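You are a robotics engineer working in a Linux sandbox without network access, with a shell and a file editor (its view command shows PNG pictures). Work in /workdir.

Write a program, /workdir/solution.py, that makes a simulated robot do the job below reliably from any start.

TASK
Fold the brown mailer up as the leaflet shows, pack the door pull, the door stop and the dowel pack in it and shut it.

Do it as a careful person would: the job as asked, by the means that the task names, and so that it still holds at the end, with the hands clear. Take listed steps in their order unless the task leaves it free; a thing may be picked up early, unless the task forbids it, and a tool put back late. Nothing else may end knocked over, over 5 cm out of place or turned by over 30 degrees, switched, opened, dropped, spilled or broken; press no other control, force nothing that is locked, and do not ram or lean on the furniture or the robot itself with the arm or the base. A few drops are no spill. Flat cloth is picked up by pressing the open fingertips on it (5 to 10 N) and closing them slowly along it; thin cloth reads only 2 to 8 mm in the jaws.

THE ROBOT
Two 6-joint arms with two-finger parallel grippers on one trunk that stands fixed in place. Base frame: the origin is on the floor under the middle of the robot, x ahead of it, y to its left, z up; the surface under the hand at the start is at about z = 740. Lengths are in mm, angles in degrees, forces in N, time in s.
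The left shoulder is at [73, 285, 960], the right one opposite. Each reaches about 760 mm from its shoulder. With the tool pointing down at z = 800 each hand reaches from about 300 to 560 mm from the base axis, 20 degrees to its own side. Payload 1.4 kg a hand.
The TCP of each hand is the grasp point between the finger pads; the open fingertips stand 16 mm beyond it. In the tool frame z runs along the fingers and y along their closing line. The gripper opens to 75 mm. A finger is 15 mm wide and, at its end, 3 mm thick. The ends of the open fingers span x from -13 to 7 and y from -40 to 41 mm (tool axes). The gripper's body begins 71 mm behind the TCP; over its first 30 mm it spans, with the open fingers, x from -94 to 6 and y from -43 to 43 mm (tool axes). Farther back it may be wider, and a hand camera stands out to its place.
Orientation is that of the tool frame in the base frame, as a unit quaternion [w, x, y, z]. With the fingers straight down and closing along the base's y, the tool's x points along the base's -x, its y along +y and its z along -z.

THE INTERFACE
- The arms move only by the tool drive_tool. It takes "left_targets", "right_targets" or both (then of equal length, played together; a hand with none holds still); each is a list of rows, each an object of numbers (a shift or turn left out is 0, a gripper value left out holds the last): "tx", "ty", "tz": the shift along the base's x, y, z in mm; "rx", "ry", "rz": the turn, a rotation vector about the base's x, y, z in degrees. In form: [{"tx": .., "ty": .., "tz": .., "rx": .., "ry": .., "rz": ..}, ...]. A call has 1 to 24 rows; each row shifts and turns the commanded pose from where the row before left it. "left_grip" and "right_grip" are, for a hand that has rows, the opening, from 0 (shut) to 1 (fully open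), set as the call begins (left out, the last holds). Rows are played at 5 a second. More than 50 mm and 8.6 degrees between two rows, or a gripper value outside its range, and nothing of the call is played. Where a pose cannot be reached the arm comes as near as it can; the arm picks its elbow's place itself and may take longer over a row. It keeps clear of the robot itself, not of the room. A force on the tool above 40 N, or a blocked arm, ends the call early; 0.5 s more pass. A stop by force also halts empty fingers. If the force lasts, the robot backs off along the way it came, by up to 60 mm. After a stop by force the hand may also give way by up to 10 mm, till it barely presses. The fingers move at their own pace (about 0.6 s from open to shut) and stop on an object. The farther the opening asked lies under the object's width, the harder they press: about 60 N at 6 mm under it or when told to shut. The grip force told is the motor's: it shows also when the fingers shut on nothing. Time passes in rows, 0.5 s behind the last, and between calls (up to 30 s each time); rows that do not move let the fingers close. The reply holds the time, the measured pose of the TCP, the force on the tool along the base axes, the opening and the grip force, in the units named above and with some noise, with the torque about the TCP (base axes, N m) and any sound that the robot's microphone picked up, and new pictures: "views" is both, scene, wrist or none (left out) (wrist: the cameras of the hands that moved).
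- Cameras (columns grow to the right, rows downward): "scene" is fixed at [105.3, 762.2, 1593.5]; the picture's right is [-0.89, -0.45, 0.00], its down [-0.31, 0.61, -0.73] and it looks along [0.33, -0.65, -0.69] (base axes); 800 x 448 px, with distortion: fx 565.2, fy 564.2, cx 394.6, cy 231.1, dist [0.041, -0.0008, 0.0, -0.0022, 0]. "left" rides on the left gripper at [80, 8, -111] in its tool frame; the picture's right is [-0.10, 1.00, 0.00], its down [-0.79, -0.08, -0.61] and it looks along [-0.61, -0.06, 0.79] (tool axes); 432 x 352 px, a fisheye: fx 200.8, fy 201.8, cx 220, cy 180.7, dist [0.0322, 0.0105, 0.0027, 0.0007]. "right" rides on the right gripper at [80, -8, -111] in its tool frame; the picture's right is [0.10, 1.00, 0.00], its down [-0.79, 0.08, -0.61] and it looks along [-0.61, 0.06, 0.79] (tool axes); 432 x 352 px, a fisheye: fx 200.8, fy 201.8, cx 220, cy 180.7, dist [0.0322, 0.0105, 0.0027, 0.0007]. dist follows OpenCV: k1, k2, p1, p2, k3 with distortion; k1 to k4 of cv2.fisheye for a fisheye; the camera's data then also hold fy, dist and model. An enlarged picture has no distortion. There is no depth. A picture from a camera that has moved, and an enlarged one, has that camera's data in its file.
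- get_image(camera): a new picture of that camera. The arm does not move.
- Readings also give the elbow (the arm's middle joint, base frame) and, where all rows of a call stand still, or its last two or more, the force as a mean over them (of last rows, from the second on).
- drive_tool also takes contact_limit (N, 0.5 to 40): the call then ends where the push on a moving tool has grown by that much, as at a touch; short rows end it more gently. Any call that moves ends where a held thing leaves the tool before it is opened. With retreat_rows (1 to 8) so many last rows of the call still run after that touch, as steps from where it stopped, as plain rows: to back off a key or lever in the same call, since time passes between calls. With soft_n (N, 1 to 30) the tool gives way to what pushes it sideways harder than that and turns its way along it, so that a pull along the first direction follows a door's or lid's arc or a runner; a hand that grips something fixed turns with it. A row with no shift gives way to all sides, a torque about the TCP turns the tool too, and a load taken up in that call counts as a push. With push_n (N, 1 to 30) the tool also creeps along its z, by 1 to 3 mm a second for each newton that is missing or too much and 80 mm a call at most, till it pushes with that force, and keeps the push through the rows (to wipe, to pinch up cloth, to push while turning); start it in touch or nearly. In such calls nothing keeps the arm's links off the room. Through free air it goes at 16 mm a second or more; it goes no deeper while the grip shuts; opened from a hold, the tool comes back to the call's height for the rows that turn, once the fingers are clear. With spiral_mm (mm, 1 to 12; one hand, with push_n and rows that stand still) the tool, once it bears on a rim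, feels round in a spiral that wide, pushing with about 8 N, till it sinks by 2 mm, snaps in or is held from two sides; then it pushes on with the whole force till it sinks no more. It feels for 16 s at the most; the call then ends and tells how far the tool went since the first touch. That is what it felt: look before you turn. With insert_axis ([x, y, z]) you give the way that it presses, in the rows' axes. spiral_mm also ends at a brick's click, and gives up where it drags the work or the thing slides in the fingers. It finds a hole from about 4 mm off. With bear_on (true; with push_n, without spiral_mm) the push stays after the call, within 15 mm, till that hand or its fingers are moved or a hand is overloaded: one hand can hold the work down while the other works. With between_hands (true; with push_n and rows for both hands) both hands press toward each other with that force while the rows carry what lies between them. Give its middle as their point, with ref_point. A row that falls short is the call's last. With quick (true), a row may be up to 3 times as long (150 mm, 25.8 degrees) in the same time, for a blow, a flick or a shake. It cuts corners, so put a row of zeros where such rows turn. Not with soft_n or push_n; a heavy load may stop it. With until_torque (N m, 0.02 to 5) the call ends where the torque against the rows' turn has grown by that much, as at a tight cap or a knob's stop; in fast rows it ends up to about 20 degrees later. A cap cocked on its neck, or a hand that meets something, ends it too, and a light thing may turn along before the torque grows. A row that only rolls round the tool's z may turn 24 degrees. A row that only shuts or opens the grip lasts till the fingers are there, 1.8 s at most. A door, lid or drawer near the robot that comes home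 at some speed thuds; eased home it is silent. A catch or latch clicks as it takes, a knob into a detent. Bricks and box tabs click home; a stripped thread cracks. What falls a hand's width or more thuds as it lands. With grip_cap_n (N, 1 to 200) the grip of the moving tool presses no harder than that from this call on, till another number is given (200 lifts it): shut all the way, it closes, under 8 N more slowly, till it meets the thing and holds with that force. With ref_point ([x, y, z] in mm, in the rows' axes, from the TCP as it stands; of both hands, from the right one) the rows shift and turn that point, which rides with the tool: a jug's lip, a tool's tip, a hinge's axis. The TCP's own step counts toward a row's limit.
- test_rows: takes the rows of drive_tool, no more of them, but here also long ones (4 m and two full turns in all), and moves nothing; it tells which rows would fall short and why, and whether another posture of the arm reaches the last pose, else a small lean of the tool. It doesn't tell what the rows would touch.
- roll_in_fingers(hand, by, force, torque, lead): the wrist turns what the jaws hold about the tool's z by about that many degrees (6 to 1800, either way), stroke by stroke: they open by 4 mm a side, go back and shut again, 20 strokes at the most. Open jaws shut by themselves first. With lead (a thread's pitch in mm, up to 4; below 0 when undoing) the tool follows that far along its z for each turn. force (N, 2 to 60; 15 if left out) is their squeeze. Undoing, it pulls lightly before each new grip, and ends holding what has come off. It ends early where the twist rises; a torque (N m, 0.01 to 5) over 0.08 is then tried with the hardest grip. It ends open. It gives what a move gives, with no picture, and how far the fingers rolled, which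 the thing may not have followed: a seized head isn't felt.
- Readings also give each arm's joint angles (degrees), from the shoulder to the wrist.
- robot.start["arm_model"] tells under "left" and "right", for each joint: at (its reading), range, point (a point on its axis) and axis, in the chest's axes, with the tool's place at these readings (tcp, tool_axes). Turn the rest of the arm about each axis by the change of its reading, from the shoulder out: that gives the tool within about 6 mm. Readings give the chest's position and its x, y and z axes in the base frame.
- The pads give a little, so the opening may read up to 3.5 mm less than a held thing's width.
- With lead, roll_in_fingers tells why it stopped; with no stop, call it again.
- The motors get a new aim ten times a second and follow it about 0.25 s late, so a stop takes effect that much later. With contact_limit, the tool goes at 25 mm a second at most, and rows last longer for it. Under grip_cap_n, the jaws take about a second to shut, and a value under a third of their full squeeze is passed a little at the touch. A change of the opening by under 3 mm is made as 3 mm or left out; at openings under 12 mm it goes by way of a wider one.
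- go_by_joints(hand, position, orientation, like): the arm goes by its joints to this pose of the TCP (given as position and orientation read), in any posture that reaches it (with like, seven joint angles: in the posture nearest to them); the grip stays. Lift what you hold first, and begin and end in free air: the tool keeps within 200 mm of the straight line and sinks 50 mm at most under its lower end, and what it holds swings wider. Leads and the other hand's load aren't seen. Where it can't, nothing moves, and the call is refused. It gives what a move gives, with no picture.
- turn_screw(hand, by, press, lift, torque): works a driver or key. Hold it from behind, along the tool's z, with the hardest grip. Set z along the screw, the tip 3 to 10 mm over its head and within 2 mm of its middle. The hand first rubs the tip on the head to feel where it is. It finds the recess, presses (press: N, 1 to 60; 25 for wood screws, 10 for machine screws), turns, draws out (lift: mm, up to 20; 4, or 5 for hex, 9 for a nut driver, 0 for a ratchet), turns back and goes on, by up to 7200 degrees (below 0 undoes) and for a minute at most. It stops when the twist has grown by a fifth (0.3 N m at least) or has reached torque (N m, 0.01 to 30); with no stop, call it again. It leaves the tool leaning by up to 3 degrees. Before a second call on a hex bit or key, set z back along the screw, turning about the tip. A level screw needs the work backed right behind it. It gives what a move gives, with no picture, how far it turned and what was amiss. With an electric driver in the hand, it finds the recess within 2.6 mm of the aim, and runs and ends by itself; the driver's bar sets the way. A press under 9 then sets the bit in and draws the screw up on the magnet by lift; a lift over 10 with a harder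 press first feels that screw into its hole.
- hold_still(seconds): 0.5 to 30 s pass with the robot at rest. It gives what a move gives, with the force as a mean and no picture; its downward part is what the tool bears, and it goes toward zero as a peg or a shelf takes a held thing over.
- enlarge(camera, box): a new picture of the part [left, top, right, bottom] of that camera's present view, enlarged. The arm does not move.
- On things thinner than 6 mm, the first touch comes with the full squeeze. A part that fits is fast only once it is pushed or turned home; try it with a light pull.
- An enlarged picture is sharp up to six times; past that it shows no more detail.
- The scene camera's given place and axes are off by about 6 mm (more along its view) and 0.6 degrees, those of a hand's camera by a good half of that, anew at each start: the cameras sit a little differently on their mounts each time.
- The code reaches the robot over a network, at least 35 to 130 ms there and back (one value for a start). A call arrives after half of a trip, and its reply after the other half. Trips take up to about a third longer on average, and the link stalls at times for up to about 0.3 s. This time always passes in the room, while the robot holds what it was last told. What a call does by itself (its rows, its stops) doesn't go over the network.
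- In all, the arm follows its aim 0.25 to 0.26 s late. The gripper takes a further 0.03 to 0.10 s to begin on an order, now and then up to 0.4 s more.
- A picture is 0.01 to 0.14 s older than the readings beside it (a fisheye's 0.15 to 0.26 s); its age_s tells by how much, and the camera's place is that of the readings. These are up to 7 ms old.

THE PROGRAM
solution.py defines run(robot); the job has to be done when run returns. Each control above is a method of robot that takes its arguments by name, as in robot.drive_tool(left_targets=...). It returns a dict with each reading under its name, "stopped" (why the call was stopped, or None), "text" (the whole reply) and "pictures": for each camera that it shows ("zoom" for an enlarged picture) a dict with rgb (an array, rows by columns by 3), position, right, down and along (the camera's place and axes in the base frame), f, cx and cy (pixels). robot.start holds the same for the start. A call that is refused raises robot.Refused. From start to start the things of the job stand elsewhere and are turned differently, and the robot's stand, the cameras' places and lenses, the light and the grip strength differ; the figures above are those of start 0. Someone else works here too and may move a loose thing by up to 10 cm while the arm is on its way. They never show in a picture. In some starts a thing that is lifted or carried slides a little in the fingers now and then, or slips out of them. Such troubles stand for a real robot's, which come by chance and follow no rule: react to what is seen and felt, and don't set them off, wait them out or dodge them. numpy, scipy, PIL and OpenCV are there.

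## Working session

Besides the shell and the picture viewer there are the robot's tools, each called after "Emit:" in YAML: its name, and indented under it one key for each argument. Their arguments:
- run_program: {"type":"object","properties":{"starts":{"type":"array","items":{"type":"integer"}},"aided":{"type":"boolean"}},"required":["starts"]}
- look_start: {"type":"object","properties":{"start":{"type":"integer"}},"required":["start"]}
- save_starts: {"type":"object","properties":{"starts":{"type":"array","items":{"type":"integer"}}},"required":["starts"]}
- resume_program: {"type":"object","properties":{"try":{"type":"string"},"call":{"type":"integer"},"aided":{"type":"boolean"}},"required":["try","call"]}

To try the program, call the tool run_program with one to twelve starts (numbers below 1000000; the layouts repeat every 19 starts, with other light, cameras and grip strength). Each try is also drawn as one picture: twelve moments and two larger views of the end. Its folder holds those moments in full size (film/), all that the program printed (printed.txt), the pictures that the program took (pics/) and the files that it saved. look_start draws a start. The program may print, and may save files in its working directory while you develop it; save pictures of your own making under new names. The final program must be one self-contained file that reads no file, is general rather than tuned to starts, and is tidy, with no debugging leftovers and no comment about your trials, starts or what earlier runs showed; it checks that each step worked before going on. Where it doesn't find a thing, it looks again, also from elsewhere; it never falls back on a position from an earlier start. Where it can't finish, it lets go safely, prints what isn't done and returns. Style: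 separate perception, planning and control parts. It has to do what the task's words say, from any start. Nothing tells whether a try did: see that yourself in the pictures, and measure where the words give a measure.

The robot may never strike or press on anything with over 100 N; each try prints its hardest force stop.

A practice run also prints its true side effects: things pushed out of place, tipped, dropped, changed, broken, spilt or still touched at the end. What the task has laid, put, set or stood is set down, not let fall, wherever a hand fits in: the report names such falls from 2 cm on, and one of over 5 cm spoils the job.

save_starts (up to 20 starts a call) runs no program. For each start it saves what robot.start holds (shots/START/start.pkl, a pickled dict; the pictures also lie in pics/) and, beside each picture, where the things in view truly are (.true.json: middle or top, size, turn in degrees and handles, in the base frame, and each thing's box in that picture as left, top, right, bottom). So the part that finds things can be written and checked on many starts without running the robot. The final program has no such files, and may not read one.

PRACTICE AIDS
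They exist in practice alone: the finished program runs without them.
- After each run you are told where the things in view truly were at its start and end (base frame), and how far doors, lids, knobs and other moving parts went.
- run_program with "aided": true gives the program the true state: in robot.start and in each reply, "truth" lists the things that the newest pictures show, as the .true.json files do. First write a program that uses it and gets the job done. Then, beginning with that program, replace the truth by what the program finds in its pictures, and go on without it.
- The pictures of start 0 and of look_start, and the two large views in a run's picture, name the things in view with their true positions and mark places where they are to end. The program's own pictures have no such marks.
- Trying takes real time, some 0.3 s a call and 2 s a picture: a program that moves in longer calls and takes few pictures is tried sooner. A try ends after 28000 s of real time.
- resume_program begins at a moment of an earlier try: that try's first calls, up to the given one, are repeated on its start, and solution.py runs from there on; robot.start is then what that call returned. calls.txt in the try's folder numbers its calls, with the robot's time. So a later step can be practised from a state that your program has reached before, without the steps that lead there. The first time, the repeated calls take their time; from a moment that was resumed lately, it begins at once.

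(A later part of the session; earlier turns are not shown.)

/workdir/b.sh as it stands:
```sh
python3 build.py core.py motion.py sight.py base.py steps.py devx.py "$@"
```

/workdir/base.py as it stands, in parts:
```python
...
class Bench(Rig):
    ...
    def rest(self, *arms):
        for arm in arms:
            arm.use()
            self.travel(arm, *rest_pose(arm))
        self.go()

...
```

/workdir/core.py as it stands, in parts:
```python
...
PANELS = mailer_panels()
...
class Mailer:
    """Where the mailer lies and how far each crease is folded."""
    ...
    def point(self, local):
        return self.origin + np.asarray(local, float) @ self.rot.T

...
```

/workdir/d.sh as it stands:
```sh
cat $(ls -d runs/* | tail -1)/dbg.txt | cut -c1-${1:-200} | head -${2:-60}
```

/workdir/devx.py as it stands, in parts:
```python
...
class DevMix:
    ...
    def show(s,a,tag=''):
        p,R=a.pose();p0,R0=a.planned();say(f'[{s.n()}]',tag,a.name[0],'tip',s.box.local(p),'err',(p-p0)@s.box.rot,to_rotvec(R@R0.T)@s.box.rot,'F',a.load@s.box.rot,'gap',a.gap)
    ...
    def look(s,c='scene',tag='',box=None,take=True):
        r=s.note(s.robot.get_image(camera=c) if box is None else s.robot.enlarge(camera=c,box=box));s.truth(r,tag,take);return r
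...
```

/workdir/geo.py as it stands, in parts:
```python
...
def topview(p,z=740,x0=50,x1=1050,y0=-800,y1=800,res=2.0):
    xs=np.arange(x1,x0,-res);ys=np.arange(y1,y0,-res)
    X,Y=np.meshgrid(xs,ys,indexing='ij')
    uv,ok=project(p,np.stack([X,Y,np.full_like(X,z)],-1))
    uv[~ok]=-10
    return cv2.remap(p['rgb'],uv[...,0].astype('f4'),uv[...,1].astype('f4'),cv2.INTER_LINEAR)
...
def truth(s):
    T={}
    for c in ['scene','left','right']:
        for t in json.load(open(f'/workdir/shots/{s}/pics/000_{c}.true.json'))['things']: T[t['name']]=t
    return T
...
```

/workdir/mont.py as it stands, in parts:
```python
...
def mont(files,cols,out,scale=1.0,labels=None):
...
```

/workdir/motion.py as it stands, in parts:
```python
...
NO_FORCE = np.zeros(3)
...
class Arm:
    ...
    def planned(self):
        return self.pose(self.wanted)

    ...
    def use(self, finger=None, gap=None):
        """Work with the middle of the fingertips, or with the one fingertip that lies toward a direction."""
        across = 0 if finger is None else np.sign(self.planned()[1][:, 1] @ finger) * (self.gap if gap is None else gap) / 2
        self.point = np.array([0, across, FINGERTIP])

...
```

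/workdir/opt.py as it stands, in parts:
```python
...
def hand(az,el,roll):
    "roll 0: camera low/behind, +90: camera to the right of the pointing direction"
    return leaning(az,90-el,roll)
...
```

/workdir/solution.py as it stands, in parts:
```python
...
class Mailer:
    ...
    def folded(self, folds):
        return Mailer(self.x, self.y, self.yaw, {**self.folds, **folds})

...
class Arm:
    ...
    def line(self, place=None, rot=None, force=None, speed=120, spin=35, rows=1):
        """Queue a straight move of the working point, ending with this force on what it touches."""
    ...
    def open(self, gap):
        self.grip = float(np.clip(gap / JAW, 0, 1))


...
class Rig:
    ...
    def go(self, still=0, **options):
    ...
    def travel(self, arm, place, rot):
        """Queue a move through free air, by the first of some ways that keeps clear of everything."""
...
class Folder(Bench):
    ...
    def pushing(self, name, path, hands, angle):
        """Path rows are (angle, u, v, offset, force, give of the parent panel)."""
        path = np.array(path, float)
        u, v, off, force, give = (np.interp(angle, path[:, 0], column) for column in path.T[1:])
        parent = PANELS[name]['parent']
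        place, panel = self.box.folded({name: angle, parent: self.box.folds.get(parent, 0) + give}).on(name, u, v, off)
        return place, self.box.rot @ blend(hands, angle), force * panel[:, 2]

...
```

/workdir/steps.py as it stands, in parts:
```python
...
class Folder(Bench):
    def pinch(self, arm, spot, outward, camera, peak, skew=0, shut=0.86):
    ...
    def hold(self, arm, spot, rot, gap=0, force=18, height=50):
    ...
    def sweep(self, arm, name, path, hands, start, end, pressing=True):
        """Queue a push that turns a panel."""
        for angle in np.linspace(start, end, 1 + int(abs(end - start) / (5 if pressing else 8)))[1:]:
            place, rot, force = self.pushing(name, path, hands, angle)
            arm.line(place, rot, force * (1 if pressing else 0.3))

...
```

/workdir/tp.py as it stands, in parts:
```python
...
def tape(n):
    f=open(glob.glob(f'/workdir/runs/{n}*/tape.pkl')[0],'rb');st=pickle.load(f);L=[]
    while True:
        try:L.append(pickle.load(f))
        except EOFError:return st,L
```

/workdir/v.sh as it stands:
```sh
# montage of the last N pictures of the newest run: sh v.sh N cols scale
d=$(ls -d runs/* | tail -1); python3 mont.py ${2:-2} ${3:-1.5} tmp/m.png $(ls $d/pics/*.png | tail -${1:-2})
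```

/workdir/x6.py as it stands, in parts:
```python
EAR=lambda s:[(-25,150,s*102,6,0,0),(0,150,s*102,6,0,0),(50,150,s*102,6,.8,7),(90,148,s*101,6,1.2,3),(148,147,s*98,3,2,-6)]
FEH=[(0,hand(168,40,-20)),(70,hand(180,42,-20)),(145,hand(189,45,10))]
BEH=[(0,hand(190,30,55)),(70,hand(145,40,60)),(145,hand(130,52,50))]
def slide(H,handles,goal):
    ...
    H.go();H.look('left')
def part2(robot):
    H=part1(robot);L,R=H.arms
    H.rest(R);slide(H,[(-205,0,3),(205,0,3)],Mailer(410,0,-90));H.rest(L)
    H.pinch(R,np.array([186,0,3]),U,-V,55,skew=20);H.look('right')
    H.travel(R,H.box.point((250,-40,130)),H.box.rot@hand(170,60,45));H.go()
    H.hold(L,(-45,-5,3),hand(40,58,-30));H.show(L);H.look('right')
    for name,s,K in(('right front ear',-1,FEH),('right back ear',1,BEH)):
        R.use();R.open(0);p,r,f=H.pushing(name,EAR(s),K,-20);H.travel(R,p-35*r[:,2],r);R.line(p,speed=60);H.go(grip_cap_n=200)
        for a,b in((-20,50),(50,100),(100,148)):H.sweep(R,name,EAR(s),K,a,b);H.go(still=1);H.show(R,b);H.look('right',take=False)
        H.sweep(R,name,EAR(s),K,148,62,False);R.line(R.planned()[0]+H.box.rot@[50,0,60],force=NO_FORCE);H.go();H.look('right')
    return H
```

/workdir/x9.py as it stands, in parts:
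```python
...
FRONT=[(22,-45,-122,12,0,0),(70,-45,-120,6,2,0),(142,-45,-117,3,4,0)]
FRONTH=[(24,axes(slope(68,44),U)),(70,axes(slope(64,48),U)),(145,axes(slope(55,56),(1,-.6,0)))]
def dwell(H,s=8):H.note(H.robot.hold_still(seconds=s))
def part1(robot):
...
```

Emit:
resume_program:
  try: "039_start13"
  call: 77
  aided: true

```text
start 13: the program crashed; ended at 189 s after 0 calls; force stops 0; side effects: fittings is still touched; fittings back is still touched; fittings front is still touched; fittings flap is still touched; picture: runs/050_start13/film.png
truly, at the start (base frame, mm): brown mailer middle [391.0, -43.0, 741.0], turned -131.0 degrees; door pull middle [493.0, 400.0, 748.0], turned -93.0 degrees; brown mailer inside top [394.0, -46.0, 743.0], turned -131.0 degrees; door stop middle [296.0, -409.0, 748.0], turned -58.0 degrees; dowel pack middle [652.0, -384.0, 748.0], turned -60.0 degrees; brown mailer front wall middle [315.0, 23.0, 741.0], turned to 0.0 degrees (shut 90.0, open 0.0); brown mailer right front ear middle [228.0, -78.0, 741.0], turned to -0.0 degrees (shut 90.0, open 0.0); brown mailer right wall top middle [268.0, -182.0, 741.0], turned to 0.0 degrees (shut 90.0, open 0.0); brown mailer right outer wall middle [295.0, -152.0, 741.0], turned to 0.0 degrees (shut 90.0, open 0.0); brown mailer right inner wall middle [242.0, -211.0, 741.0], turned to 0.0 degrees (shut 90.0, open 0.0); brown mailer left front ear middle [405.0, 123.0, 741.0], turned to -0.0 degrees (shut 90.0, open 0.0); brown mailer right back ear middle [377.0, -209.0, 741.0], turned to 0.0 degrees (shut 90.0, open 0.0); brown mailer left outer wall middle [486.0, 66.0, 741.0], turned to 0.0 degrees (shut 90.0, open 0.0); brown mailer back wall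 middle [466.0, -109.0, 741.0], turned to -0.0 degrees (shut 90.0, open 0.0); brown mailer right lid wing middle [458.0, -268.0, 741.0], turned to 0.0 degrees (shut 90.0, open 0.0); brown mailer left wall top middle [513.0, 96.0, 741.0], turned to 0.0 degrees (shut 90.0, open 0.0)
truly, at the end (base frame, mm): brown mailer middle [389.0, -43.0, 741.0], turned -130.0 degrees; door pull middle [493.0, 400.0, 748.0], turned -93.0 degrees; brown mailer inside top [392.0, -45.0, 743.0], turned -130.0 degrees; dowel pack middle [652.0, -384.0, 748.0], turned -60.0 degrees; brown mailer front wall middle [315.0, 19.0, 757.0], turned to 25.8 degrees (shut 90.0, open 0.0); brown mailer back wall middle [421.0, -70.0, 771.0], turned to 125.9 degrees (shut 90.0, open 0.0); brown mailer lid middle [377.0, -33.0, 851.0], turned to -0.3 degrees (shut 90.0, open 0.0); brown mailer right back ear middle [336.0, -173.0, 770.0], turned to -0.0 degrees (shut 90.0, open 0.0); brown mailer right lid wing middle [297.0, -128.0, 852.0], turned to 0.0 degrees (shut 90.0, open 0.0); brown mailer right outer wall middle [295.0, -154.0, 742.0], turned to 0.0 degrees (shut 90.0, open 0.0); brown mailer left front ear middle [402.0, 121.0, 757.0], turned to -0.0 degrees (shut 90.0, open 0.0); brown mailer left outer wall middle [482.0, 68.0, 742.0], turned to 0.0 degrees (shut 90.0, open 0.0); brown mailer right front ear middle [229.0, -84.0, 757.0], turned to -0.0 degrees (shut 90.0, open 0.0); brown mailer right wall top middle [270.0, -184.0, 742.0], turned to 0.6 degrees (shut 90.0, open 0.0); brown mailer left back ear middle [508.0, 32.0, 770.0], turned to 0.0 degrees (shut 90.0, open 0.0); brown mailer left lid wing middle [457.0, 63.0, 852.0], turned to 0.0 degrees (shut 90.0, open 0.0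)
truly, parts that move: brown mailer front wall turns from 90 (shut) to 0 (open) degrees: 0 at the start, 0 to 27.9 on the way, 25.8 at the end; brown mailer right front ear turns from 90 (shut) to 0 (open) degrees: -0 at the start, -0 to -0 on the way, -0 at the end; brown mailer right wall top turns from 90 (shut) to 0 (open) degrees: 0 at the start, 0 to 0.6 on the way, 0.6 at the end; brown mailer right outer wall turns from 90 (shut) to 0 (open) degrees: 0 at the start, 0 to 0 on the way, 0 at the end; brown mailer right inner wall turns from 90 (shut) to 0 (open) degrees: 0 at the start, 0 to 0 on the way, 0 at the end; brown mailer left front ear turns from 90 (shut) to 0 (open) degrees: -0 at the start, -0 to -0 on the way, -0 at the end; brown mailer right back ear turns from 90 (shut) to 0 (open) degrees: 0 at the start, 0 to 0 on the way, -0 at the end; brown mailer left outer wall turns from 90 (shut) to 0 (open) degrees: 0 at the start, 0 to 0 on the way, 0 at the end
Traceback (most recent call last):
  File "solution.py", line 943, in run
    def run(robot): _run(Tape(robot))
                    ~~~~^^^^^^^^^^^^^
  File "solution.py", line 918, in run
    def run(robot):part1(robot)
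                   ~~~~~^^^^^^^
  File "solution.py", line 908, in part1
    L.line(force=NO_FORCE,rows=3);p,r=L.planned();L.line(p+b.rot@[10,-45,55],speed=80);L.line(p+b.rot@[-30,-220,70]);H.go();H.show(R);H.look('left',take=False)
                                                                                       ~~~~~~^^^^^^^^^^^^^^^^^^^^^^^
  File "solution.py", line 328, in line
    raise Setback(f'the {self.name} arm cannot reach there')
<run_path>.Setback: the left arm cannot reach there
```

```bash
cd /workdir && cat dry.py build.py tp.py mont.py geo.py
```

```text
"dry run of solution.py: a kinematic robot that follows its commands"
import sys,os,pickle,numpy as np
sys.path.insert(0,'/workdir')
from dev import *
from geo import start
class Fake:
    class Refused(Exception):pass
    def __init__(s,n): s.start=start(n)
    def __getattr__(s,n): return lambda **k:{'stopped':None,'text':'','right_gripper_force':0,'left_gripper_force':0,'right_wrist_torque':0}
os.chdir('/workdir/tmp');open('dbg.txt','w').close()
g={};exec(open('/workdir/solution.py').read(),g)
Q={'left':[],'right':[]};old=g['Arm'].command
def cmd(s,*a):
    q=old(s,*a);s.q=s.qd.copy();Q[s.h].append(q);return q
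g['Arm'].command=cmd
try:g['_run'](Fake(int(sys.argv[1]) if len(sys.argv)>1 else 17))
except RuntimeError as e:print('FAIL',e);os.system('tail -4 dbg.txt | cut -c1-200')
for h in Q:
    if Q[h]:print(h,np.min(Q[h],0),np.max(Q[h],0))
os.system('grep -c "IK miss" dbg.txt')
import sys,re
out='';res=None
for f in sys.argv[1:]:
    if ':' in f: res=(f.split(':')[0],int(f.split(':')[1]));continue
    t=open(f).read()
    out+=re.sub(r'^from \w+ import \*\n','',t,flags=re.M)+'\n'
open('solution.py','w').write(out+f'RESUME={res}\n'+open('tape.py').read())
import pickle,glob
def tape(n):
    f=open(glob.glob(f'/workdir/runs/{n}*/tape.pkl')[0],'rb');st=pickle.load(f);L=[]
    while True:
        try:L.append(pickle.load(f))
        except EOFError:return st,L
import sys,cv2,numpy as np
def mont(files,cols,out,scale=1.0,labels=None):
    ims=[cv2.imread(f) if isinstance(f,str) else f for f in files]
    ims=[cv2.resize(i,None,fx=scale,fy=scale,interpolation=cv2.INTER_AREA if scale<1 else cv2.INTER_CUBIC) for i in ims]
    h=max(i.shape[0] for i in ims);w=max(i.shape[1] for i in ims)
    rows=(len(ims)+cols-1)//cols
    M=np.zeros((rows*h,cols*w,3),np.uint8)
    for k,i in enumerate(ims):
        r,c=divmod(k,cols);M[r*h:r*h+i.shape[0],c*w:c*w+i.shape[1]]=i
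        t=labels[k] if labels else (files[k].split('/')[-1] if isinstance(files[k],str) else str(k))
        cv2.putText(M,str(t),(c*w+4,r*h+14),cv2.FONT_HERSHEY_SIMPLEX,0.5,(0,255,255),1)
    cv2.imwrite(out,M)
if __name__=='__main__':
    mont(sys.argv[4:],int(sys.argv[1]),sys.argv[3],float(sys.argv[2]))
import numpy as np, cv2, pickle, json
from scipy.spatial.transform import Rotation as Rot
def project(p,P):
    P=np.asarray(P,float)
    d=P-np.asarray(p['position'])
    x=d@np.asarray(p['right']);y=d@np.asarray(p['down']);z=d@np.asarray(p['along'])
    fy=p.get('fy',p['f'])
    if p.get('model')=='fisheye':
        r=np.hypot(x,y)+1e-9;th=np.arctan2(r,z);k=p['dist'];t2=th*th
        td=th*(1+t2*(k[0]+t2*(k[1]+t2*(k[2]+t2*k[3]))))
        u=p['cx']+p['f']*td*x/r;v=p['cy']+fy*td*y/r
        ok=th<1.4
    else:
        ok=z>1;z=np.maximum(z,1);a=x/z;b=y/z
        if p.get('model')=='radial':
            k1,k2,p1,p2,k3=p['dist'];r2=a*a+b*b;g=1+r2*(k1+r2*(k2+r2*k3));ok&=r2<1.5
            a,b=a*g+2*p1*a*b+p2*(r2+2*a*a),b*g+p1*(r2+2*b*b)+2*p2*a*b
        u=p['cx']+p['f']*a;v=p['cy']+fy*b
    return np.stack([u,v],-1),ok
def topview(p,z=740,x0=50,x1=1050,y0=-800,y1=800,res=2.0):
    xs=np.arange(x1,x0,-res);ys=np.arange(y1,y0,-res)
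    X,Y=np.meshgrid(xs,ys,indexing='ij')
    uv,ok=project(p,np.stack([X,Y,np.full_like(X,z)],-1))
    uv[~ok]=-10
    return cv2.remap(p['rgb'],uv[...,0].astype('f4'),uv[...,1].astype('f4'),cv2.INTER_LINEAR)
def start(s): return pickle.load(open(f'/workdir/shots/{s}/start.pkl','rb'))
def truth(s):
    T={}
    for c in ['scene','left','right']:
        for t in json.load(open(f'/workdir/shots/{s}/pics/000_{c}.true.json'))['things']: T[t['name']]=t
    return T
def loadpic(png):
    p=json.load(open(png[:-4]+'.json'));p['rgb']=cv2.imread(png)[...,::-1].copy();return p
```

```bash
cd /workdir && cat > dry.py <<'EOF'
"dry run of solution.py: after the tape, a robot that is always where it is wanted"
import sys,os,pickle,traceback,numpy as np
os.chdir('/workdir/tmp');open('dbg.txt','w').close()
g={};exec(compile(open('/workdir/solution.py').read(),'/workdir/solution.py','exec'),g)
class Fake:
    class Refused(Exception):pass
    start=pickle.load(open('/workdir/shots/13/start.pkl','rb'));gap={}
    def __getattr__(s,n):
        def f(**k):
            for h in('left','right'):
                if h+'_grip' in k:s.gap[h]=75*k[h+'_grip']
            return {'stopped':None,'text':'','fake':True,'left_position':0,'pictures':s.start['pictures']}
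        return f
old=g['Arm'].read
def read(a,r):
    if not r.get('fake'):return old(a,r)
    a.reading=a.wanted+a.PLAY*a.sense;a.gap=Fake.gap.get(a.name,a.gap)
g['Arm'].read=read;g['DRY']=True
try:g['run'](Fake())
except Exception:print(''.join(traceback.format_exc().splitlines(True)[-9:])[:1200])
os.system('grep -E "IK miss|TRAVEL|NOTE" dbg.txt | cut -c1-170 | head -12')
EOF
python3 - <<'EOF'
s=open('x9.py').read()
s=s.replace("L.line(p+b.rot@[-30,-220,70]);H.go();","H.go();H.box=b.folded({'back':128,'front':30});p,r,f=H.pushing('front',FRONT,FRONTH,22);H.travel(L,p+b.rot@[-40,-110,50],r);H.go();")
open('x9.py','w').write(s)
EOF
sh b.sh x9.py 039_start13:77; time python3 dry.py
```

```text
   TRAVEL left lack 9.7 ends 29.6 40.7
real	0m14.374s
user	0m14.273s
sys	0m0.208s
```

Emit:
resume_program:
  try: "039_start13"
  call: 77
  aided: true

```text
start 13: the program ran to its end; ended at 272 s after 27 calls; force stops 0; side effects: none; picture: runs/051_start13/film.png
truly, at the start (base frame, mm): brown mailer middle [391.0, -43.0, 741.0], turned -131.0 degrees; door pull middle [493.0, 400.0, 748.0], turned -93.0 degrees; brown mailer inside top [394.0, -46.0, 743.0], turned -131.0 degrees; door stop middle [296.0, -409.0, 748.0], turned -58.0 degrees; dowel pack middle [652.0, -384.0, 748.0], turned -60.0 degrees; brown mailer front wall middle [315.0, 23.0, 741.0], turned to 0.0 degrees (shut 90.0, open 0.0); brown mailer right front ear middle [228.0, -78.0, 741.0], turned to -0.0 degrees (shut 90.0, open 0.0); brown mailer right wall top middle [268.0, -182.0, 741.0], turned to 0.0 degrees (shut 90.0, open 0.0); brown mailer right outer wall middle [295.0, -152.0, 741.0], turned to 0.0 degrees (shut 90.0, open 0.0); brown mailer right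 inner wall middle [242.0, -211.0, 741.0], turned to 0.0 degrees (shut 90.0, open 0.0); brown mailer left front ear middle [405.0, 123.0, 741.0], turned to -0.0 degrees (shut 90.0, open 0.0); brown mailer right back ear middle [377.0, -209.0, 741.0], turned to 0.0 degrees (shut 90.0, open 0.0); brown mailer left outer wall middle [486.0, 66.0, 741.0], turned to 0.0 degrees (shut 90.0, open 0.0); brown mailer back wall middle [466.0, -109.0, 741.0], turned to -0.0 degrees (shut 90.0, open 0.0); brown mailer right lid wing middle [458.0, -268.0, 741.0], turned to 0.0 degrees (shut 90.0, open 0.0); brown mailer left wall top middle [513.0, 96.0, 741.0], turned to 0.0 degrees (shut 90.0, open 0.0)
truly, at the end (base frame, mm): brown mailer middle [380.0, -35.0, 741.0], turned -132.0 degrees; door pull middle [493.0, 400.0, 748.0], turned -93.0 degrees; brown mailer inside top [382.0, -38.0, 743.0], turned -132.0 degrees; door stop middle [296.0, -409.0, 748.0], turned -58.0 degrees; dowel pack middle [652.0, -384.0, 748.0], turned -60.0 degrees; brown mailer lid middle [445.0, -95.0, 875.0], turned to 0.5 degrees (shut 90.0, open 0.0); brown mailer back wall middle [432.0, -83.0, 777.0], turned to 79.0 degrees (shut 90.0, open 0.0); brown mailer front wall middle [329.0, 11.0, 778.0], turned to 83.3 degrees (shut 90.0, open 0.0); brown mailer right lid wing middle [361.0, -187.0, 875.0], turned to 0.5 degrees (shut 90.0, open 0.0); brown mailer right back ear middle [342.0, -182.0, 776.0], turned to -1.0 degrees (shut 90.0, open 0.0); brown mailer left front ear middle [419.0, 110.0, 776.0], turned to -0.9 degrees (shut 90.0, open 0.0); brown mailer tuck flap middle [458.0, -107.0, 968.0], turned to 0.0 degrees (shut 90.0, open 0.0); brown mailer right outer wall middle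 [282.0, -142.0, 742.0], turned to 0.0 degrees (shut 90.0, open 0.0); brown mailer right front ear middle [239.0, -87.0, 776.0], turned to -0.9 degrees (shut 90.0, open 0.0); brown mailer left lid wing middle [530.0, -4.0, 875.0], turned to 0.0 degrees (shut 90.0, open 0.0); brown mailer left back ear middle [522.0, 16.0, 776.0], turned to -1.0 degrees (shut 90.0, open 0.0)
truly, parts that move: brown mailer front wall turns from 90 (shut) to 0 (open) degrees: 0 at the start, 0 to 141.2 on the way, 83.3 at the end; brown mailer right front ear turns from 90 (shut) to 0 (open) degrees: -0 at the start, -12.7 to -0 on the way, -0.9 at the end; brown mailer right wall top turns from 90 (shut) to 0 (open) degrees: 0 at the start, 0 to 0.6 on the way, 0.6 at the end; brown mailer right outer wall turns from 90 (shut) to 0 (open) degrees: 0 at the start, 0 to 0 on the way, 0 at the end; brown mailer right inner wall turns from 90 (shut) to 0 (open) degrees: 0 at the start, 0 to 0 on the way, 0 at the end; brown mailer left front ear turns from 90 (shut) to 0 (open) degrees: -0 at the start, -12.7 to -0 on the way, -0.9 at the end; brown mailer right back ear turns from 90 (shut) to 0 (open) degrees: 0 at the start, -6.5 to 0 on the way, -1 at the end; brown mailer left outer wall turns from 90 (shut) to 0 (open) degrees: 0 at the start, 0 to 0 on the way, -0 at the end
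```

```bash
cd /workdir; sh d.sh; sh v.sh 9 3 1
```

```text
--- live after call 77
[77]  TRUTH 388 -44 z741 yaw -130.5 tilt 0 back=126 front=26
   TRAVEL left lack 9.7 ends 29.6 40.7
[81]  r tip [56.9 25.9 51.6] err [ -0.4 -10.5   4.5] [-1.   0.4  0.4] F [-1.5  1.3  1.8] gap 0.0
[82]  TRUTH 385 -43 z741 yaw -131.5 tilt 0 back=126 front=26
[83]  r tip [56.9 11.4 40.6] err [  1.9 -10.6   8.1] [-2.7  0.5  0.6] F [-0.7  3.4  5.8] gap 0.0
[84]  r tip [56.8 10.4 39.6] err [  1.8 -11.6   7.1] [-2.4  0.   0.5] F [-1.3  2.2  4.8] gap 0.0
[85]  TRUTH 381 -37 z741 yaw -131.5 tilt 0 back=139 front=26 Rbe=-6
[86]  TRUTH 381 -37 z741 yaw -131.5 tilt 0 back=139 front=26 Rbe=-6
[88]  TRUTH 378 -36 z741 yaw -132.5 tilt 0 back=79 front=26 Rbe=-1
[89]  TRUTH 378 -36 z741 yaw -132.5 tilt 0 back=79 front=26 Rbe=-1
   TRAVEL right lack 16.0 ends 59.2 9.7
[93]  r tip [27.9 27.2  0.8] err [ 2.9 -4.8 -2.2] [-0.1 -0.8  0.3] F [ 0.2  0.7 20.6] gap 0.0
[94]  TRUTH 378 -36 z741 yaw -132.5 tilt 0 back=79 front=26 Lbe=-1 Rbe=-1
[95] 92 l tip [-44.4 -72.8  50.3] err [ 0.6 -5.6 -6.5] [-1.7 -0.4  0.1] F [-0.7 -7.1  1.8] gap 0.0
[96]  TRUTH 378 -36 z741 yaw -132.5 tilt 0 back=79 front=82 Lbe=-1 Rbe=-1
[97] 149 l tip [-46.1 -28.8  32.2] err [-1.1 -8.7  0.8] [-1.7 -0.8  0.3] F [-0.6 -8.   8.4] gap 0.0
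[98]  TRUTH 378 -36 z741 yaw -132.5 tilt 0 back=79 front=140 Lbe=-1 Lfe=-9 Rbe=-1 Rfe=-9
[100]  TRUTH 379 -36 z741 yaw -132.5 tilt 0 back=79 front=141 Lbe=-1 Lfe=-13 Rbe=-1 Rfe=-13
[102]  TRUTH 379 -36 z741 yaw -132.5 tilt 0 back=79 front=83 Lbe=-1 Lfe=-1 Rbe=-1 Rfe=-1
[104]  TRUTH 379 -36 z741 yaw -132.5 tilt 0 back=79 front=83 Lbe=-1 Lfe=-1 Rbe=-1 Rfe=-1
```

View /workdir/tmp/m.png

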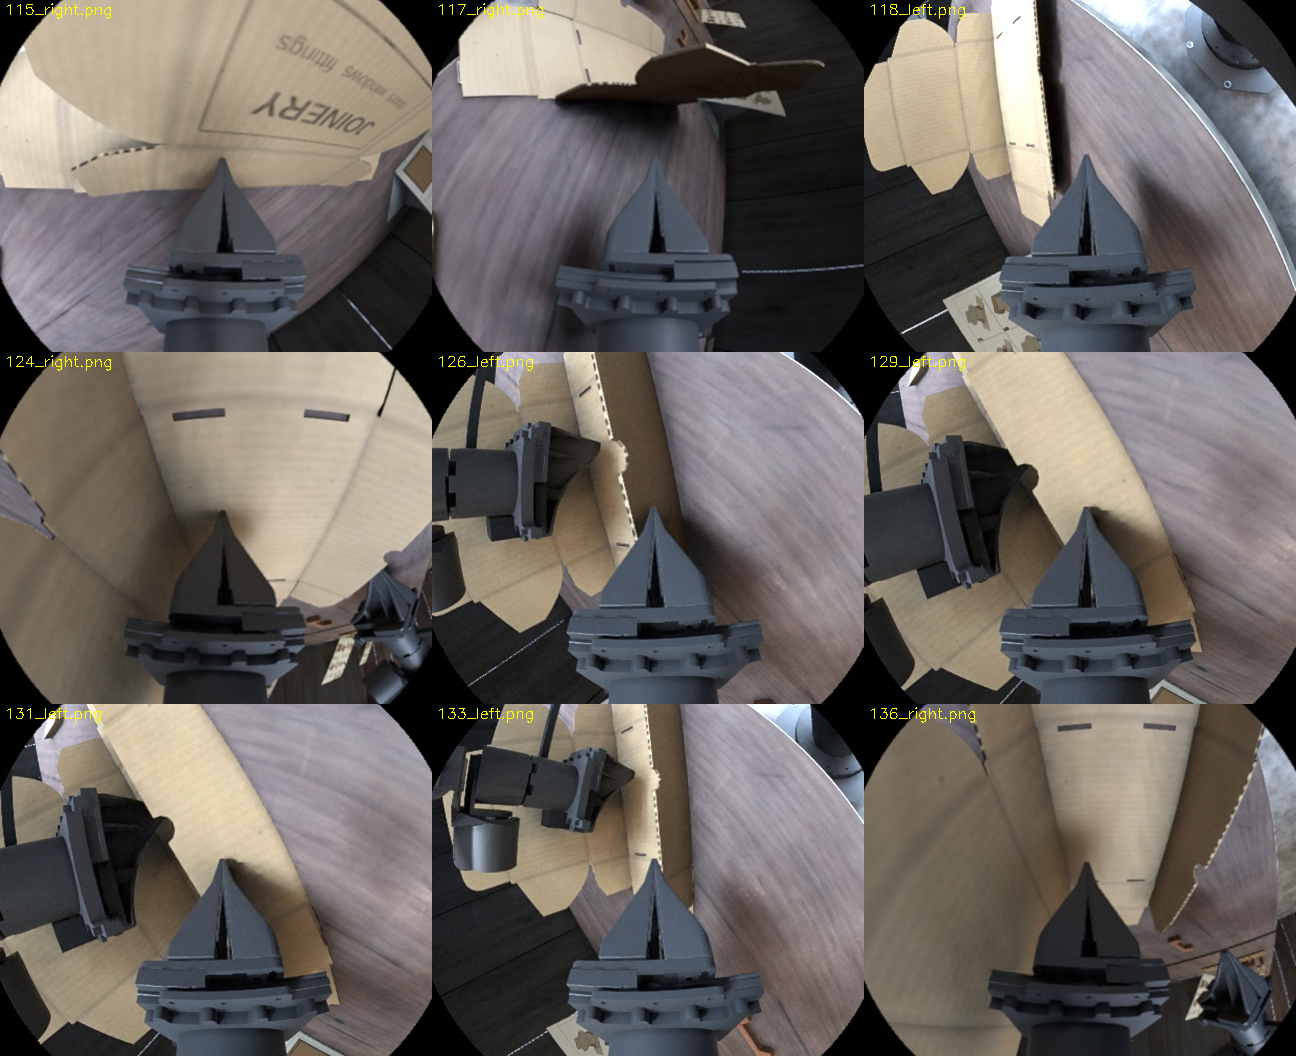

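```bash
cd /workdir
python3 - <<'EOF'
s=open('x6.py').read()
s=s[:s.index('def part2')]
s+='''
def ear(H,R,name,s,K,peak=142):
    R.use();R.open(0);p,r,f=H.pushing(name,EAR(s),K,-20);H.travel(R,p-35*r[:,2],r);R.line(p,speed=60);H.go(grip_cap_n=200)
    for a,b in((-20,100),(100,peak)):H.sweep(R,name,EAR(s),K,a,b);H.go(still=1);H.show(R,b);H.look('right',take=False)
    dwell(H,7);H.look('right',take=False)
    H.sweep(R,name,EAR(s),K,peak,70,False);R.line(R.planned()[0]+H.box.rot@[50,0,60],force=NO_FORCE);H.go();H.look('right')
def part2(robot):
    H=part1(robot);L,R=H.arms
    H.rest(R);slide(H,[(-205,0,3),(205,0,3)],Mailer(410,0,-90));H.rest(L)
    H.pinch(R,np.array([186,0,3]),U,-V,55,skew=25);H.look('right')
    H.travel(R,H.box.point((250,-40,130)),H.box.rot@hand(170,60,45));H.go()
    H.hold(L,(-45,-5,3),hand(40,58,-30));H.show(L);H.look('right')
    ear(H,R,'right front ear',-1,FEH);ear(H,R,'right back ear',1,BEH)
    return H
def run(robot):part2(robot)
'''
open('x10.py','w').write(s)
EOF
sh b.sh x9.py x10.py 051_start13:104; time python3 dry.py
```

```text
real	0m18.524s
user	0m18.292s
sys	0m0.224s
```

Emit:
resume_program:
  try: "051_start13"
  call: 104
  aided: true

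```text
start 13: the program crashed; ended at 307 s after 5 calls; force stops 0; side effects: fittings right inner is still touched; fittings left inner is still touched; picture: runs/052_start13/film.png
truly, at the start (base frame, mm): brown mailer middle [391.0, -43.0, 741.0], turned -131.0 degrees; door pull middle [493.0, 400.0, 748.0], turned -93.0 degrees; brown mailer inside top [394.0, -46.0, 743.0], turned -131.0 degrees; door stop middle [296.0, -409.0, 748.0], turned -58.0 degrees; dowel pack middle [652.0, -384.0, 748.0], turned -60.0 degrees; brown mailer front wall middle [315.0, 23.0, 741.0], turned to 0.0 degrees (shut 90.0, open 0.0); brown mailer right front ear middle [228.0, -78.0, 741.0], turned to -0.0 degrees (shut 90.0, open 0.0); brown mailer right wall top middle [268.0, -182.0, 741.0], turned to 0.0 degrees (shut 90.0, open 0.0); brown mailer right outer wall middle [295.0, -152.0, 741.0], turned to 0.0 degrees (shut 90.0, open 0.0); brown mailer right inner wall middle [242.0, -211.0, 741.0], turned to 0.0 degrees (shut 90.0, open 0.0); brown mailer left front ear middle [405.0, 123.0, 741.0], turned to -0.0 degrees (shut 90.0, open 0.0); brown mailer right back ear middle [377.0, -209.0, 741.0], turned to 0.0 degrees (shut 90.0, open 0.0); brown mailer left outer wall middle [486.0, 66.0, 741.0], turned to 0.0 degrees (shut 90.0, open 0.0); brown mailer back wall middle [466.0, -109.0, 741.0], turned to -0.0 degrees (shut 90.0, open 0.0); brown mailer right lid wing middle [458.0, -268.0, 741.0], turned to 0.0 degrees (shut 90.0, open 0.0); brown mailer left wall top middle [513.0, 96.0, 741.0], turned to 0.0 degrees (shut 90.0, open 0.0)
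truly, at the end (base frame, mm): brown mailer middle [380.0, -35.0, 742.0], turned -132.0 degrees; door pull middle [493.0, 400.0, 748.0], turned -93.0 degrees; brown mailer inside top [382.0, -38.0, 743.0], turned -132.0 degrees; door stop middle [296.0, -409.0, 748.0], turned -58.0 degrees; dowel pack middle [652.0, -384.0, 748.0], turned -60.0 degrees; brown mailer right inner wall middle [228.0, -200.0, 741.0], turned to 0.1 degrees (shut 90.0, open 0.0); brown mailer left wall top middle [504.0, 101.0, 741.0], turned to -0.1 degrees (shut 90.0, open 0.0); brown mailer left inner wall middle [531.0, 130.0, 741.0], turned to 0.1 degrees (shut 90.0, open 0.0); brown mailer right wall top middle [255.0, -171.0, 741.0], turned to -0.1 degrees (shut 90.0, open 0.0); brown mailer left outer wall middle [477.0, 72.0, 741.0], turned to -0.0 degrees (shut 90.0, open 0.0); brown mailer right outer wall middle [282.0, -142.0, 741.0], turned to 0.0 degrees (shut 90.0, open 0.0); brown mailer left front ear middle [419.0, 110.0, 776.0], turned to -0.9 degrees (shut 90.0, open 0.0); brown mailer right back ear middle [342.0, -182.0, 776.0], turned to -1.0 degrees (shut 90.0, open 0.0); brown mailer left back ear middle [522.0, 16.0, 776.0], turned to -1.0 degrees (shut 90.0, open 0.0); brown mailer right front ear middle [239.0, -87.0, 776.0], turned to -0.9 degrees (shut 90.0, open 0.0); brown mailer right lid wing middle [361.0, -187.0, 875.0], turned to 0.5 degrees (shut 90.0, open 0.0)
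truly, parts that move: brown mailer front wall turns from 90 (shut) to 0 (open) degrees: 0 at the start, 0 to 141.2 on the way, 83.3 at the end; brown mailer right front ear turns from 90 (shut) to 0 (open) degrees: -0 at the start, -12.7 to -0 on the way, -0.9 at the end; brown mailer right wall top turns from 90 (shut) to 0 (open) degrees: 0 at the start, -0.1 to 0.6 on the way, -0.1 at the end; brown mailer right outer wall turns from 90 (shut) to 0 (open) degrees: 0 at the start, 0 to 0 on the way, 0 at the end; brown mailer right inner wall turns from 90 (shut) to 0 (open) degrees: 0 at the start, 0 to 0.1 on the way, 0.1 at the end; brown mailer left front ear turns from 90 (shut) to 0 (open) degrees: -0 at the start, -12.7 to -0 on the way, -0.9 at the end; brown mailer right back ear turns from 90 (shut) to 0 (open) degrees: 0 at the start, -6.5 to 0 on the way, -1 at the end; brown mailer left outer wall turns from 90 (shut) to 0 (open) degrees: 0 at the start, 0 to 0 on the way, -0 at the end
Traceback (most recent call last):
  File "solution.py", line 982, in run
    def run(robot): _run(Tape(robot))
                    ~~~~^^^^^^^^^^^^^
  File "solution.py", line 957, in run
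    def run(robot):part2(robot)
                   ~~~~~^^^^^^^
  File "solution.py", line 951, in part2
    H.rest(R);slide(H,[(-205,0,3),(205,0,3)],Mailer(410,0,-90));H.rest(L)
              ~~~~~^^^^^^^^^^^^^^^^^^^^^^^^^^^^^^^^^^^^^^^^^^^^
  File "solution.py", line 937, in slide
    say(best[0],best[2]);rots[arm]=best[1];H.hold(arm,h,box.rot.T@best[1],force=9,height=70)
                                           ~~~~~~^^^^^^^^^^^^^^^^^^^^^^^^^^^^^^^^^^^^^^^^^^^
  File "solution.py", line 844, in hold
    self.go()
    ~~~~~~~^^
  File "solution.py", line 423, in go
    raise Setback('a move was cut short')
<run_path>.Setback: a move was cut short
```

```bash
cd /workdir; sh d.sh; sh v.sh 9 3 1
```

```text
--- live after call 104
[104]  TRUTH 379 -36 z741 yaw -132.5 tilt 0 back=79 front=83 Lbe=-1 Lfe=-1 Rbe=-1 Rfe=-1
20.6 (0, 5, -45)
6.2 (25, 5, 45)
   STOP None ["right hand out of reach, approached as far as the arm can: row 22 (row 22: the arm would meet the robot's body; short by 4.0 mm and 1.0 degrees)"]
```

```bash
cd /workdir && cat > tv.py <<'EOF'
from geo import *
from mont import mont
from core import *
ims=[]
for s in range(19):
    st=start(s);im=topview(st['pictures']['scene'],x0=100,x1=950,y0=-700,y1=700,res=5)[...,::-1].copy();im=np.clip(im*1.5,0,255).astype('u1')
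    px=lambda X:np.c_[(700-X[:,1])/5,(950-X[:,0])/5].round().astype(np.int32)
    b=Mailer(410,-30,-127)
    for p in PANELS.values():cv2.polylines(im,[px(b.point(np.c_[p['outline'],np.zeros(len(p['outline']))]))],True,(0,255,0),1)
    for x in(200,300,600):cv2.line(im,(0,(950-x)//5),(8,(950-x)//5),(0,0,255),1)
    ims.append(im)
mont(ims,5,'tmp/m.png')
EOF
python3 tv.py
```

```text
(no output)
```

View /workdir/tmp/m.png

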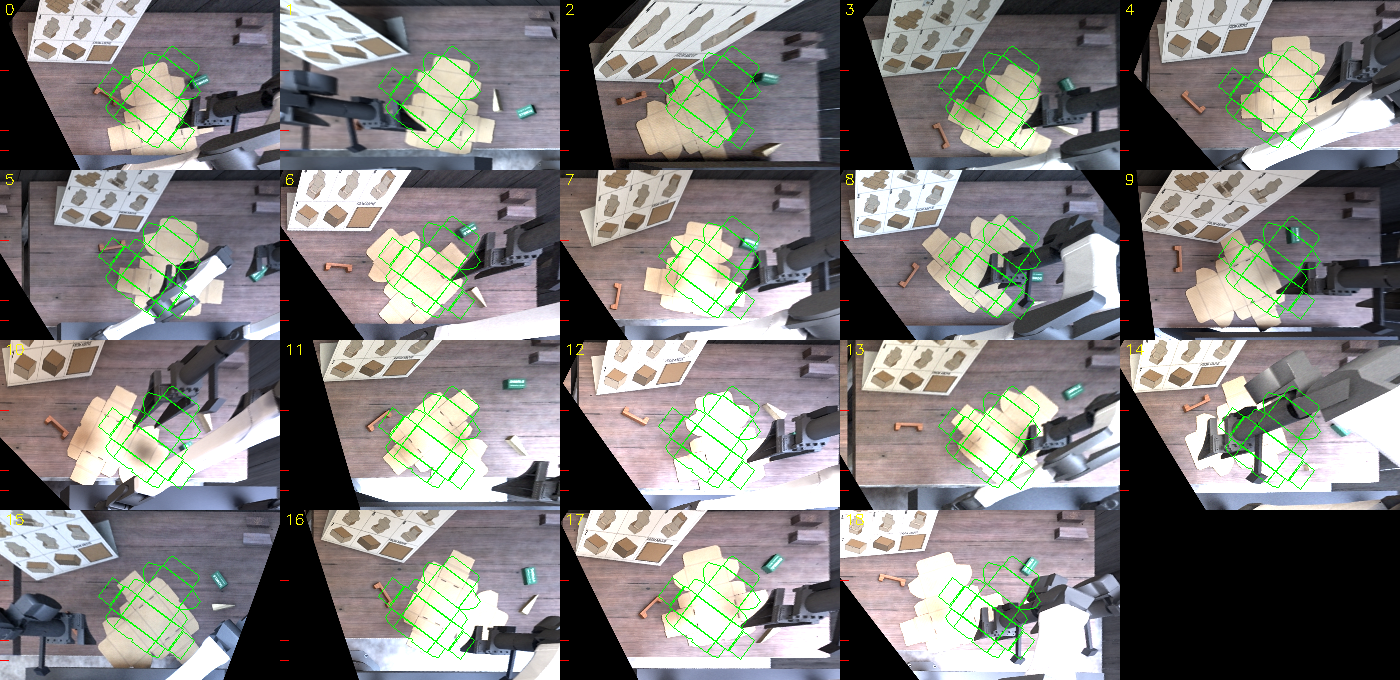

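```bash
cd /workdir && python3 - <<'EOF'
from geo import *
for s in range(19):
    T=truth(s);f=lambda n:(' '.join(f'{v:4.0f}' for v in T[n]['centre'][:2])+f" {T[n]['yaw']:5.0f}") if n in T else '      -        '
    print(f'{s:2}',' | '.join(f(n) for n in('brown mailer','door pull','door stop','dowel pack')),np.round(start(s)['pictures']['scene']['position']))
print(T['door pull'],T['door stop'],T['dowel pack'])
EOF
```

```text
 0  299  -92   -79 |  461  186  -121 |  433 -444   -87 |  536 -273   114 [ 105.  762. 1594.]
 1  341 -116   -99 |  368  265   -38 |  454 -393    13 |  397 -544   112 [   61. -1614.  1742.]
 2  381  -34    21 |  468  334   106 |  218 -373   -53 |  570 -373  -101 [ 258.  986. 1093.]
 3  302 -102  -114 |  272  197  -156 |  296 -415    79 |  514 -435  -150 [ 150.  752. 1508.]
 4  429 -159   -87 |  433  338    47 |  463 -490   169 |  606 -395   123 [ -22.  634. 1387.]
 5  363 -146   -98 |  560  146    98 |  473 -375     4 |  421 -574   -48 [-101.  895. 2262.]
 6  382  -18   -46 |  469  416   -95 |  324 -284  -139 |  658 -227   120 [  23.  917. 1382.]
 7  377    8   -99 |  326  421   169 |  426 -435   173 |  592 -265  -109 [  72.  743. 1453.]
 8  431   74  -135 |  417  365   145 |  280 -244   -73 |  407 -245    86 [ 131.  726. 1598.]
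 9  402   36    24 |  512  413  -178 |  385 -252   -24 |  632 -178  -175 [ 380.  961. 1395.]
10  464  186   154 |  502  425  -131 |  545 -324  -153 |  394 -235    30 [-124.  799. 1400.]
11  489  -19   130 |  545  238   -53 |  419 -429  -135 |  718 -415   -90 [ 356.  847. 1421.]
12  359 -135   -77 |  564  326    63 |  588 -351    61 |  460 -478    80 [  69.  778. 1417.]
13  391  -43  -131 |  493  400   -93 |  296 -409   -58 |  652 -384   -60 [-193. 1288. 2039.]
14  486   38    22 |  609  319   114 |  299 -277   -76 |  483 -398  -133 [ 141.  867. 1448.]
15  404  -89    40 |  373  333    37 |  469 -408   -77 |  592 -385    36 [ 226. -585. 1710.]
16  493  -71   154 |  527  212  -147 |  488 -489   -29 |  620 -494  -170 [ 302.  940. 1876.]
17  428  -50   -76 |  460  273   -46 |  317 -288   139 |  668 -311   138 [ 185.  903. 1423.]
18  420  149   -72 |  609  454  -103 |  536 -220   -23 |  681 -219   -35 [ 183.  721. 1698.]
{'name': 'door pull', 'centre': [609.0, 454.0, 748.0], 'size': [130.0, 34.0, 16.0], 'yaw': -103.0, 'tilt': 0, 'foot_top_z': [740.0, 756.0], 'box': [356, 220, 387, 242]} {'name': 'door stop', 'centre': [536.0, -220.0, 748.0], 'size': [110.0, 30.0, 17.0], 'yaw': -23.0, 'tilt': 0, 'foot_top_z': [740.0, 757.0], 'box': [134, 171, 154, 195]} {'name': 'dowel pack', 'centre': [681.0, -219.0, 748.0], 'size': [80.0, 45.0, 16.0], 'yaw': -35.0, 'tilt': 0, 'foot_top_z': [740.0, 756.0]}
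```

```bash
cd /workdir && sed -i 's/\[(-205,0,3),(205,0,3)\]/[(-205,0,3),(195,42,3)]/' x10.py && sh b.sh x9.py x10.py 051_start13:104; python3 dry.py; grep -A3 'live after' tmp/dbg.txt
```

```text
--- live after call 104
[104]  TRUTH 379 -36 z741 yaw -132.5 tilt 0 back=79 front=83 Lbe=-1 Lfe=-1 Rbe=-1 Rfe=-1
20.6 (0, 5, -45)
14.1 (25, 5, 45)
```

Emit:
resume_program:
  try: "051_start13"
  call: 104
  aided: true

```text
start 13: the program crashed; ended at 323 s after 11 calls; force stops 0; side effects: none; picture: runs/053_start13/film.png
truly, at the start (base frame, mm): brown mailer middle [391.0, -43.0, 741.0], turned -131.0 degrees; door pull middle [493.0, 400.0, 748.0], turned -93.0 degrees; brown mailer inside top [394.0, -46.0, 743.0], turned -131.0 degrees; door stop middle [296.0, -409.0, 748.0], turned -58.0 degrees; dowel pack middle [652.0, -384.0, 748.0], turned -60.0 degrees; brown mailer front wall middle [315.0, 23.0, 741.0], turned to 0.0 degrees (shut 90.0, open 0.0); brown mailer right front ear middle [228.0, -78.0, 741.0], turned to -0.0 degrees (shut 90.0, open 0.0); brown mailer right wall top middle [268.0, -182.0, 741.0], turned to 0.0 degrees (shut 90.0, open 0.0); brown mailer right outer wall middle [295.0, -152.0, 741.0], turned to 0.0 degrees (shut 90.0, open 0.0); brown mailer right inner wall middle [242.0, -211.0, 741.0], turned to 0.0 degrees (shut 90.0, open 0.0); brown mailer left front ear middle [405.0, 123.0, 741.0], turned to -0.0 degrees (shut 90.0, open 0.0); brown mailer right back ear middle [377.0, -209.0, 741.0], turned to 0.0 degrees (shut 90.0, open 0.0); brown mailer left outer wall middle [486.0, 66.0, 741.0], turned to 0.0 degrees (shut 90.0, open 0.0); brown mailer back wall middle [466.0, -109.0,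 741.0], turned to -0.0 degrees (shut 90.0, open 0.0); brown mailer right lid wing middle [458.0, -268.0, 741.0], turned to 0.0 degrees (shut 90.0, open 0.0); brown mailer left wall top middle [513.0, 96.0, 741.0], turned to 0.0 degrees (shut 90.0, open 0.0)
truly, at the end (base frame, mm): brown mailer middle [363.0, 2.0, 741.0], turned -103.0 degrees; door pull middle [493.0, 400.0, 748.0], turned -93.0 degrees; brown mailer inside top [367.0, 1.0, 743.0], turned -103.0 degrees; door stop middle [296.0, -409.0, 748.0], turned -58.0 degrees; dowel pack middle [652.0, -384.0, 748.0], turned -60.0 degrees; brown mailer right inner wall middle [311.0, -216.0, 742.0], turned to 0.0 degrees (shut 90.0, open 0.0); brown mailer right wall top middle [320.0, -178.0, 742.0], turned to -0.0 degrees (shut 90.0, open 0.0); brown mailer right outer wall middle [329.0, -139.0, 742.0], turned to 0.0 degrees (shut 90.0, open 0.0); brown mailer right front ear middle [265.0, -112.0, 776.0], turned to -0.9 degrees (shut 90.0, open 0.0); brown mailer right back ear middle [405.0, -145.0, 775.0], turned to -1.0 degrees (shut 90.0, open 0.0); brown mailer right lid wing middle [437.0, -143.0, 871.0], turned to 0.5 degrees (shut 90.0, open 0.0); brown mailer front wall middle [296.0, 18.0, 777.0], turned to 82.6 degrees (shut 90.0, open 0.0); brown mailer back wall middle [436.0, -15.0, 776.0], turned to 72.0 degrees (shut 90.0, open 0.0); brown mailer lid middle [466.0, -22.0, 870.0], turned to -0.0 degrees (shut 90.0, open 0.0); brown mailer tuck flap middle [495.0, -29.0, 961.0], turned to 0.0 degrees (shut 90.0, open 0.0); brown mailer left front ear middle [327.0, 148.0, 776.0], turned to -0.9 degrees (shut 90.0, open 0.0)
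truly, parts that move: brown mailer front wall turns from 90 (shut) to 0 (open) degrees: 0 at the start, 0 to 83.3 on the way, 82.6 at the end; brown mailer right front ear turns from 90 (shut) to 0 (open) degrees: -0 at the start, -0.9 to -0 on the way, -0.9 at the end; brown mailer right wall top turns from 90 (shut) to 0 (open) degrees: 0 at the start, -0.1 to 0 on the way, -0 at the end; brown mailer right outer wall turns from 90 (shut) to 0 (open) degrees: 0 at the start, 0 to 0 on the way, 0 at the end; brown mailer right inner wall turns from 90 (shut) to 0 (open) degrees: 0 at the start, 0 to 0.1 on the way, 0 at the end; brown mailer left front ear turns from 90 (shut) to 0 (open) degrees: -0 at the start, -0.9 to -0 on the way, -0.9 at the end; brown mailer right back ear turns from 90 (shut) to 0 (open) degrees: 0 at the start, -1 to 0 on the way, -1 at the end; brown mailer left outer wall turns from 90 (shut) to 0 (open) degrees: 0 at the start, 0 to 0 on the way, 0 at the end
Traceback (most recent call last):
  File "solution.py", line 982, in run
    def run(robot): _run(Tape(robot))
                    ~~~~^^^^^^^^^^^^^
  File "solution.py", line 957, in run
    def run(robot):part2(robot)
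                   ~~~~~^^^^^^^
  File "solution.py", line 952, in part2
    H.pinch(R,np.array([186,0,3]),U,-V,55,skew=25);H.look('right')
    ~~~~~~~^^^^^^^^^^^^^^^^^^^^^^^^^^^^^^^^^^^^^^^
  File "solution.py", line 815, in pinch
    self.settle(arm)
    ~~~~~~~~~~~^^^^^
  File "solution.py", line 465, in settle
    self.go(still=2)
    ~~~~~~~^^^^^^^^^
  File "solution.py", line 423, in go
    raise Setback('a move was cut short')
<run_path>.Setback: a move was cut short
```

```bash
cd /workdir; sh d.sh; sh v.sh 9 3 1
```

```text
--- live after call 104
[104]  TRUTH 379 -36 z741 yaw -132.5 tilt 0 back=79 front=83 Lbe=-1 Lfe=-1 Rbe=-1 Rfe=-1
20.6 (0, 5, -45)
14.1 (25, 5, 45)
[110]  l tip [-206.8  -13.2    0.4] err [ -1.8 -13.2  -2.6] [-2.7 -0.1 -0.4] F [1.8 5.  9.3] gap 0.0
[110]  r tip [209.   -6.3  -1.2] err [ 14.  -48.3  -4.2] [-10.2  -3.7   1.1] F [  6.6 -12.8  12.6] gap 0.0
[112]  TRUTH 362 1 z741 yaw -103.5 tilt 0 Lbe=-1 Lfe=-1 Rbe=-1
   STOP None ["right hand out of reach, approached as far as the arm can: row 3 (row 3: the arm would meet the robot's body; short by 7.0 mm and 0.0 degrees)"]
```

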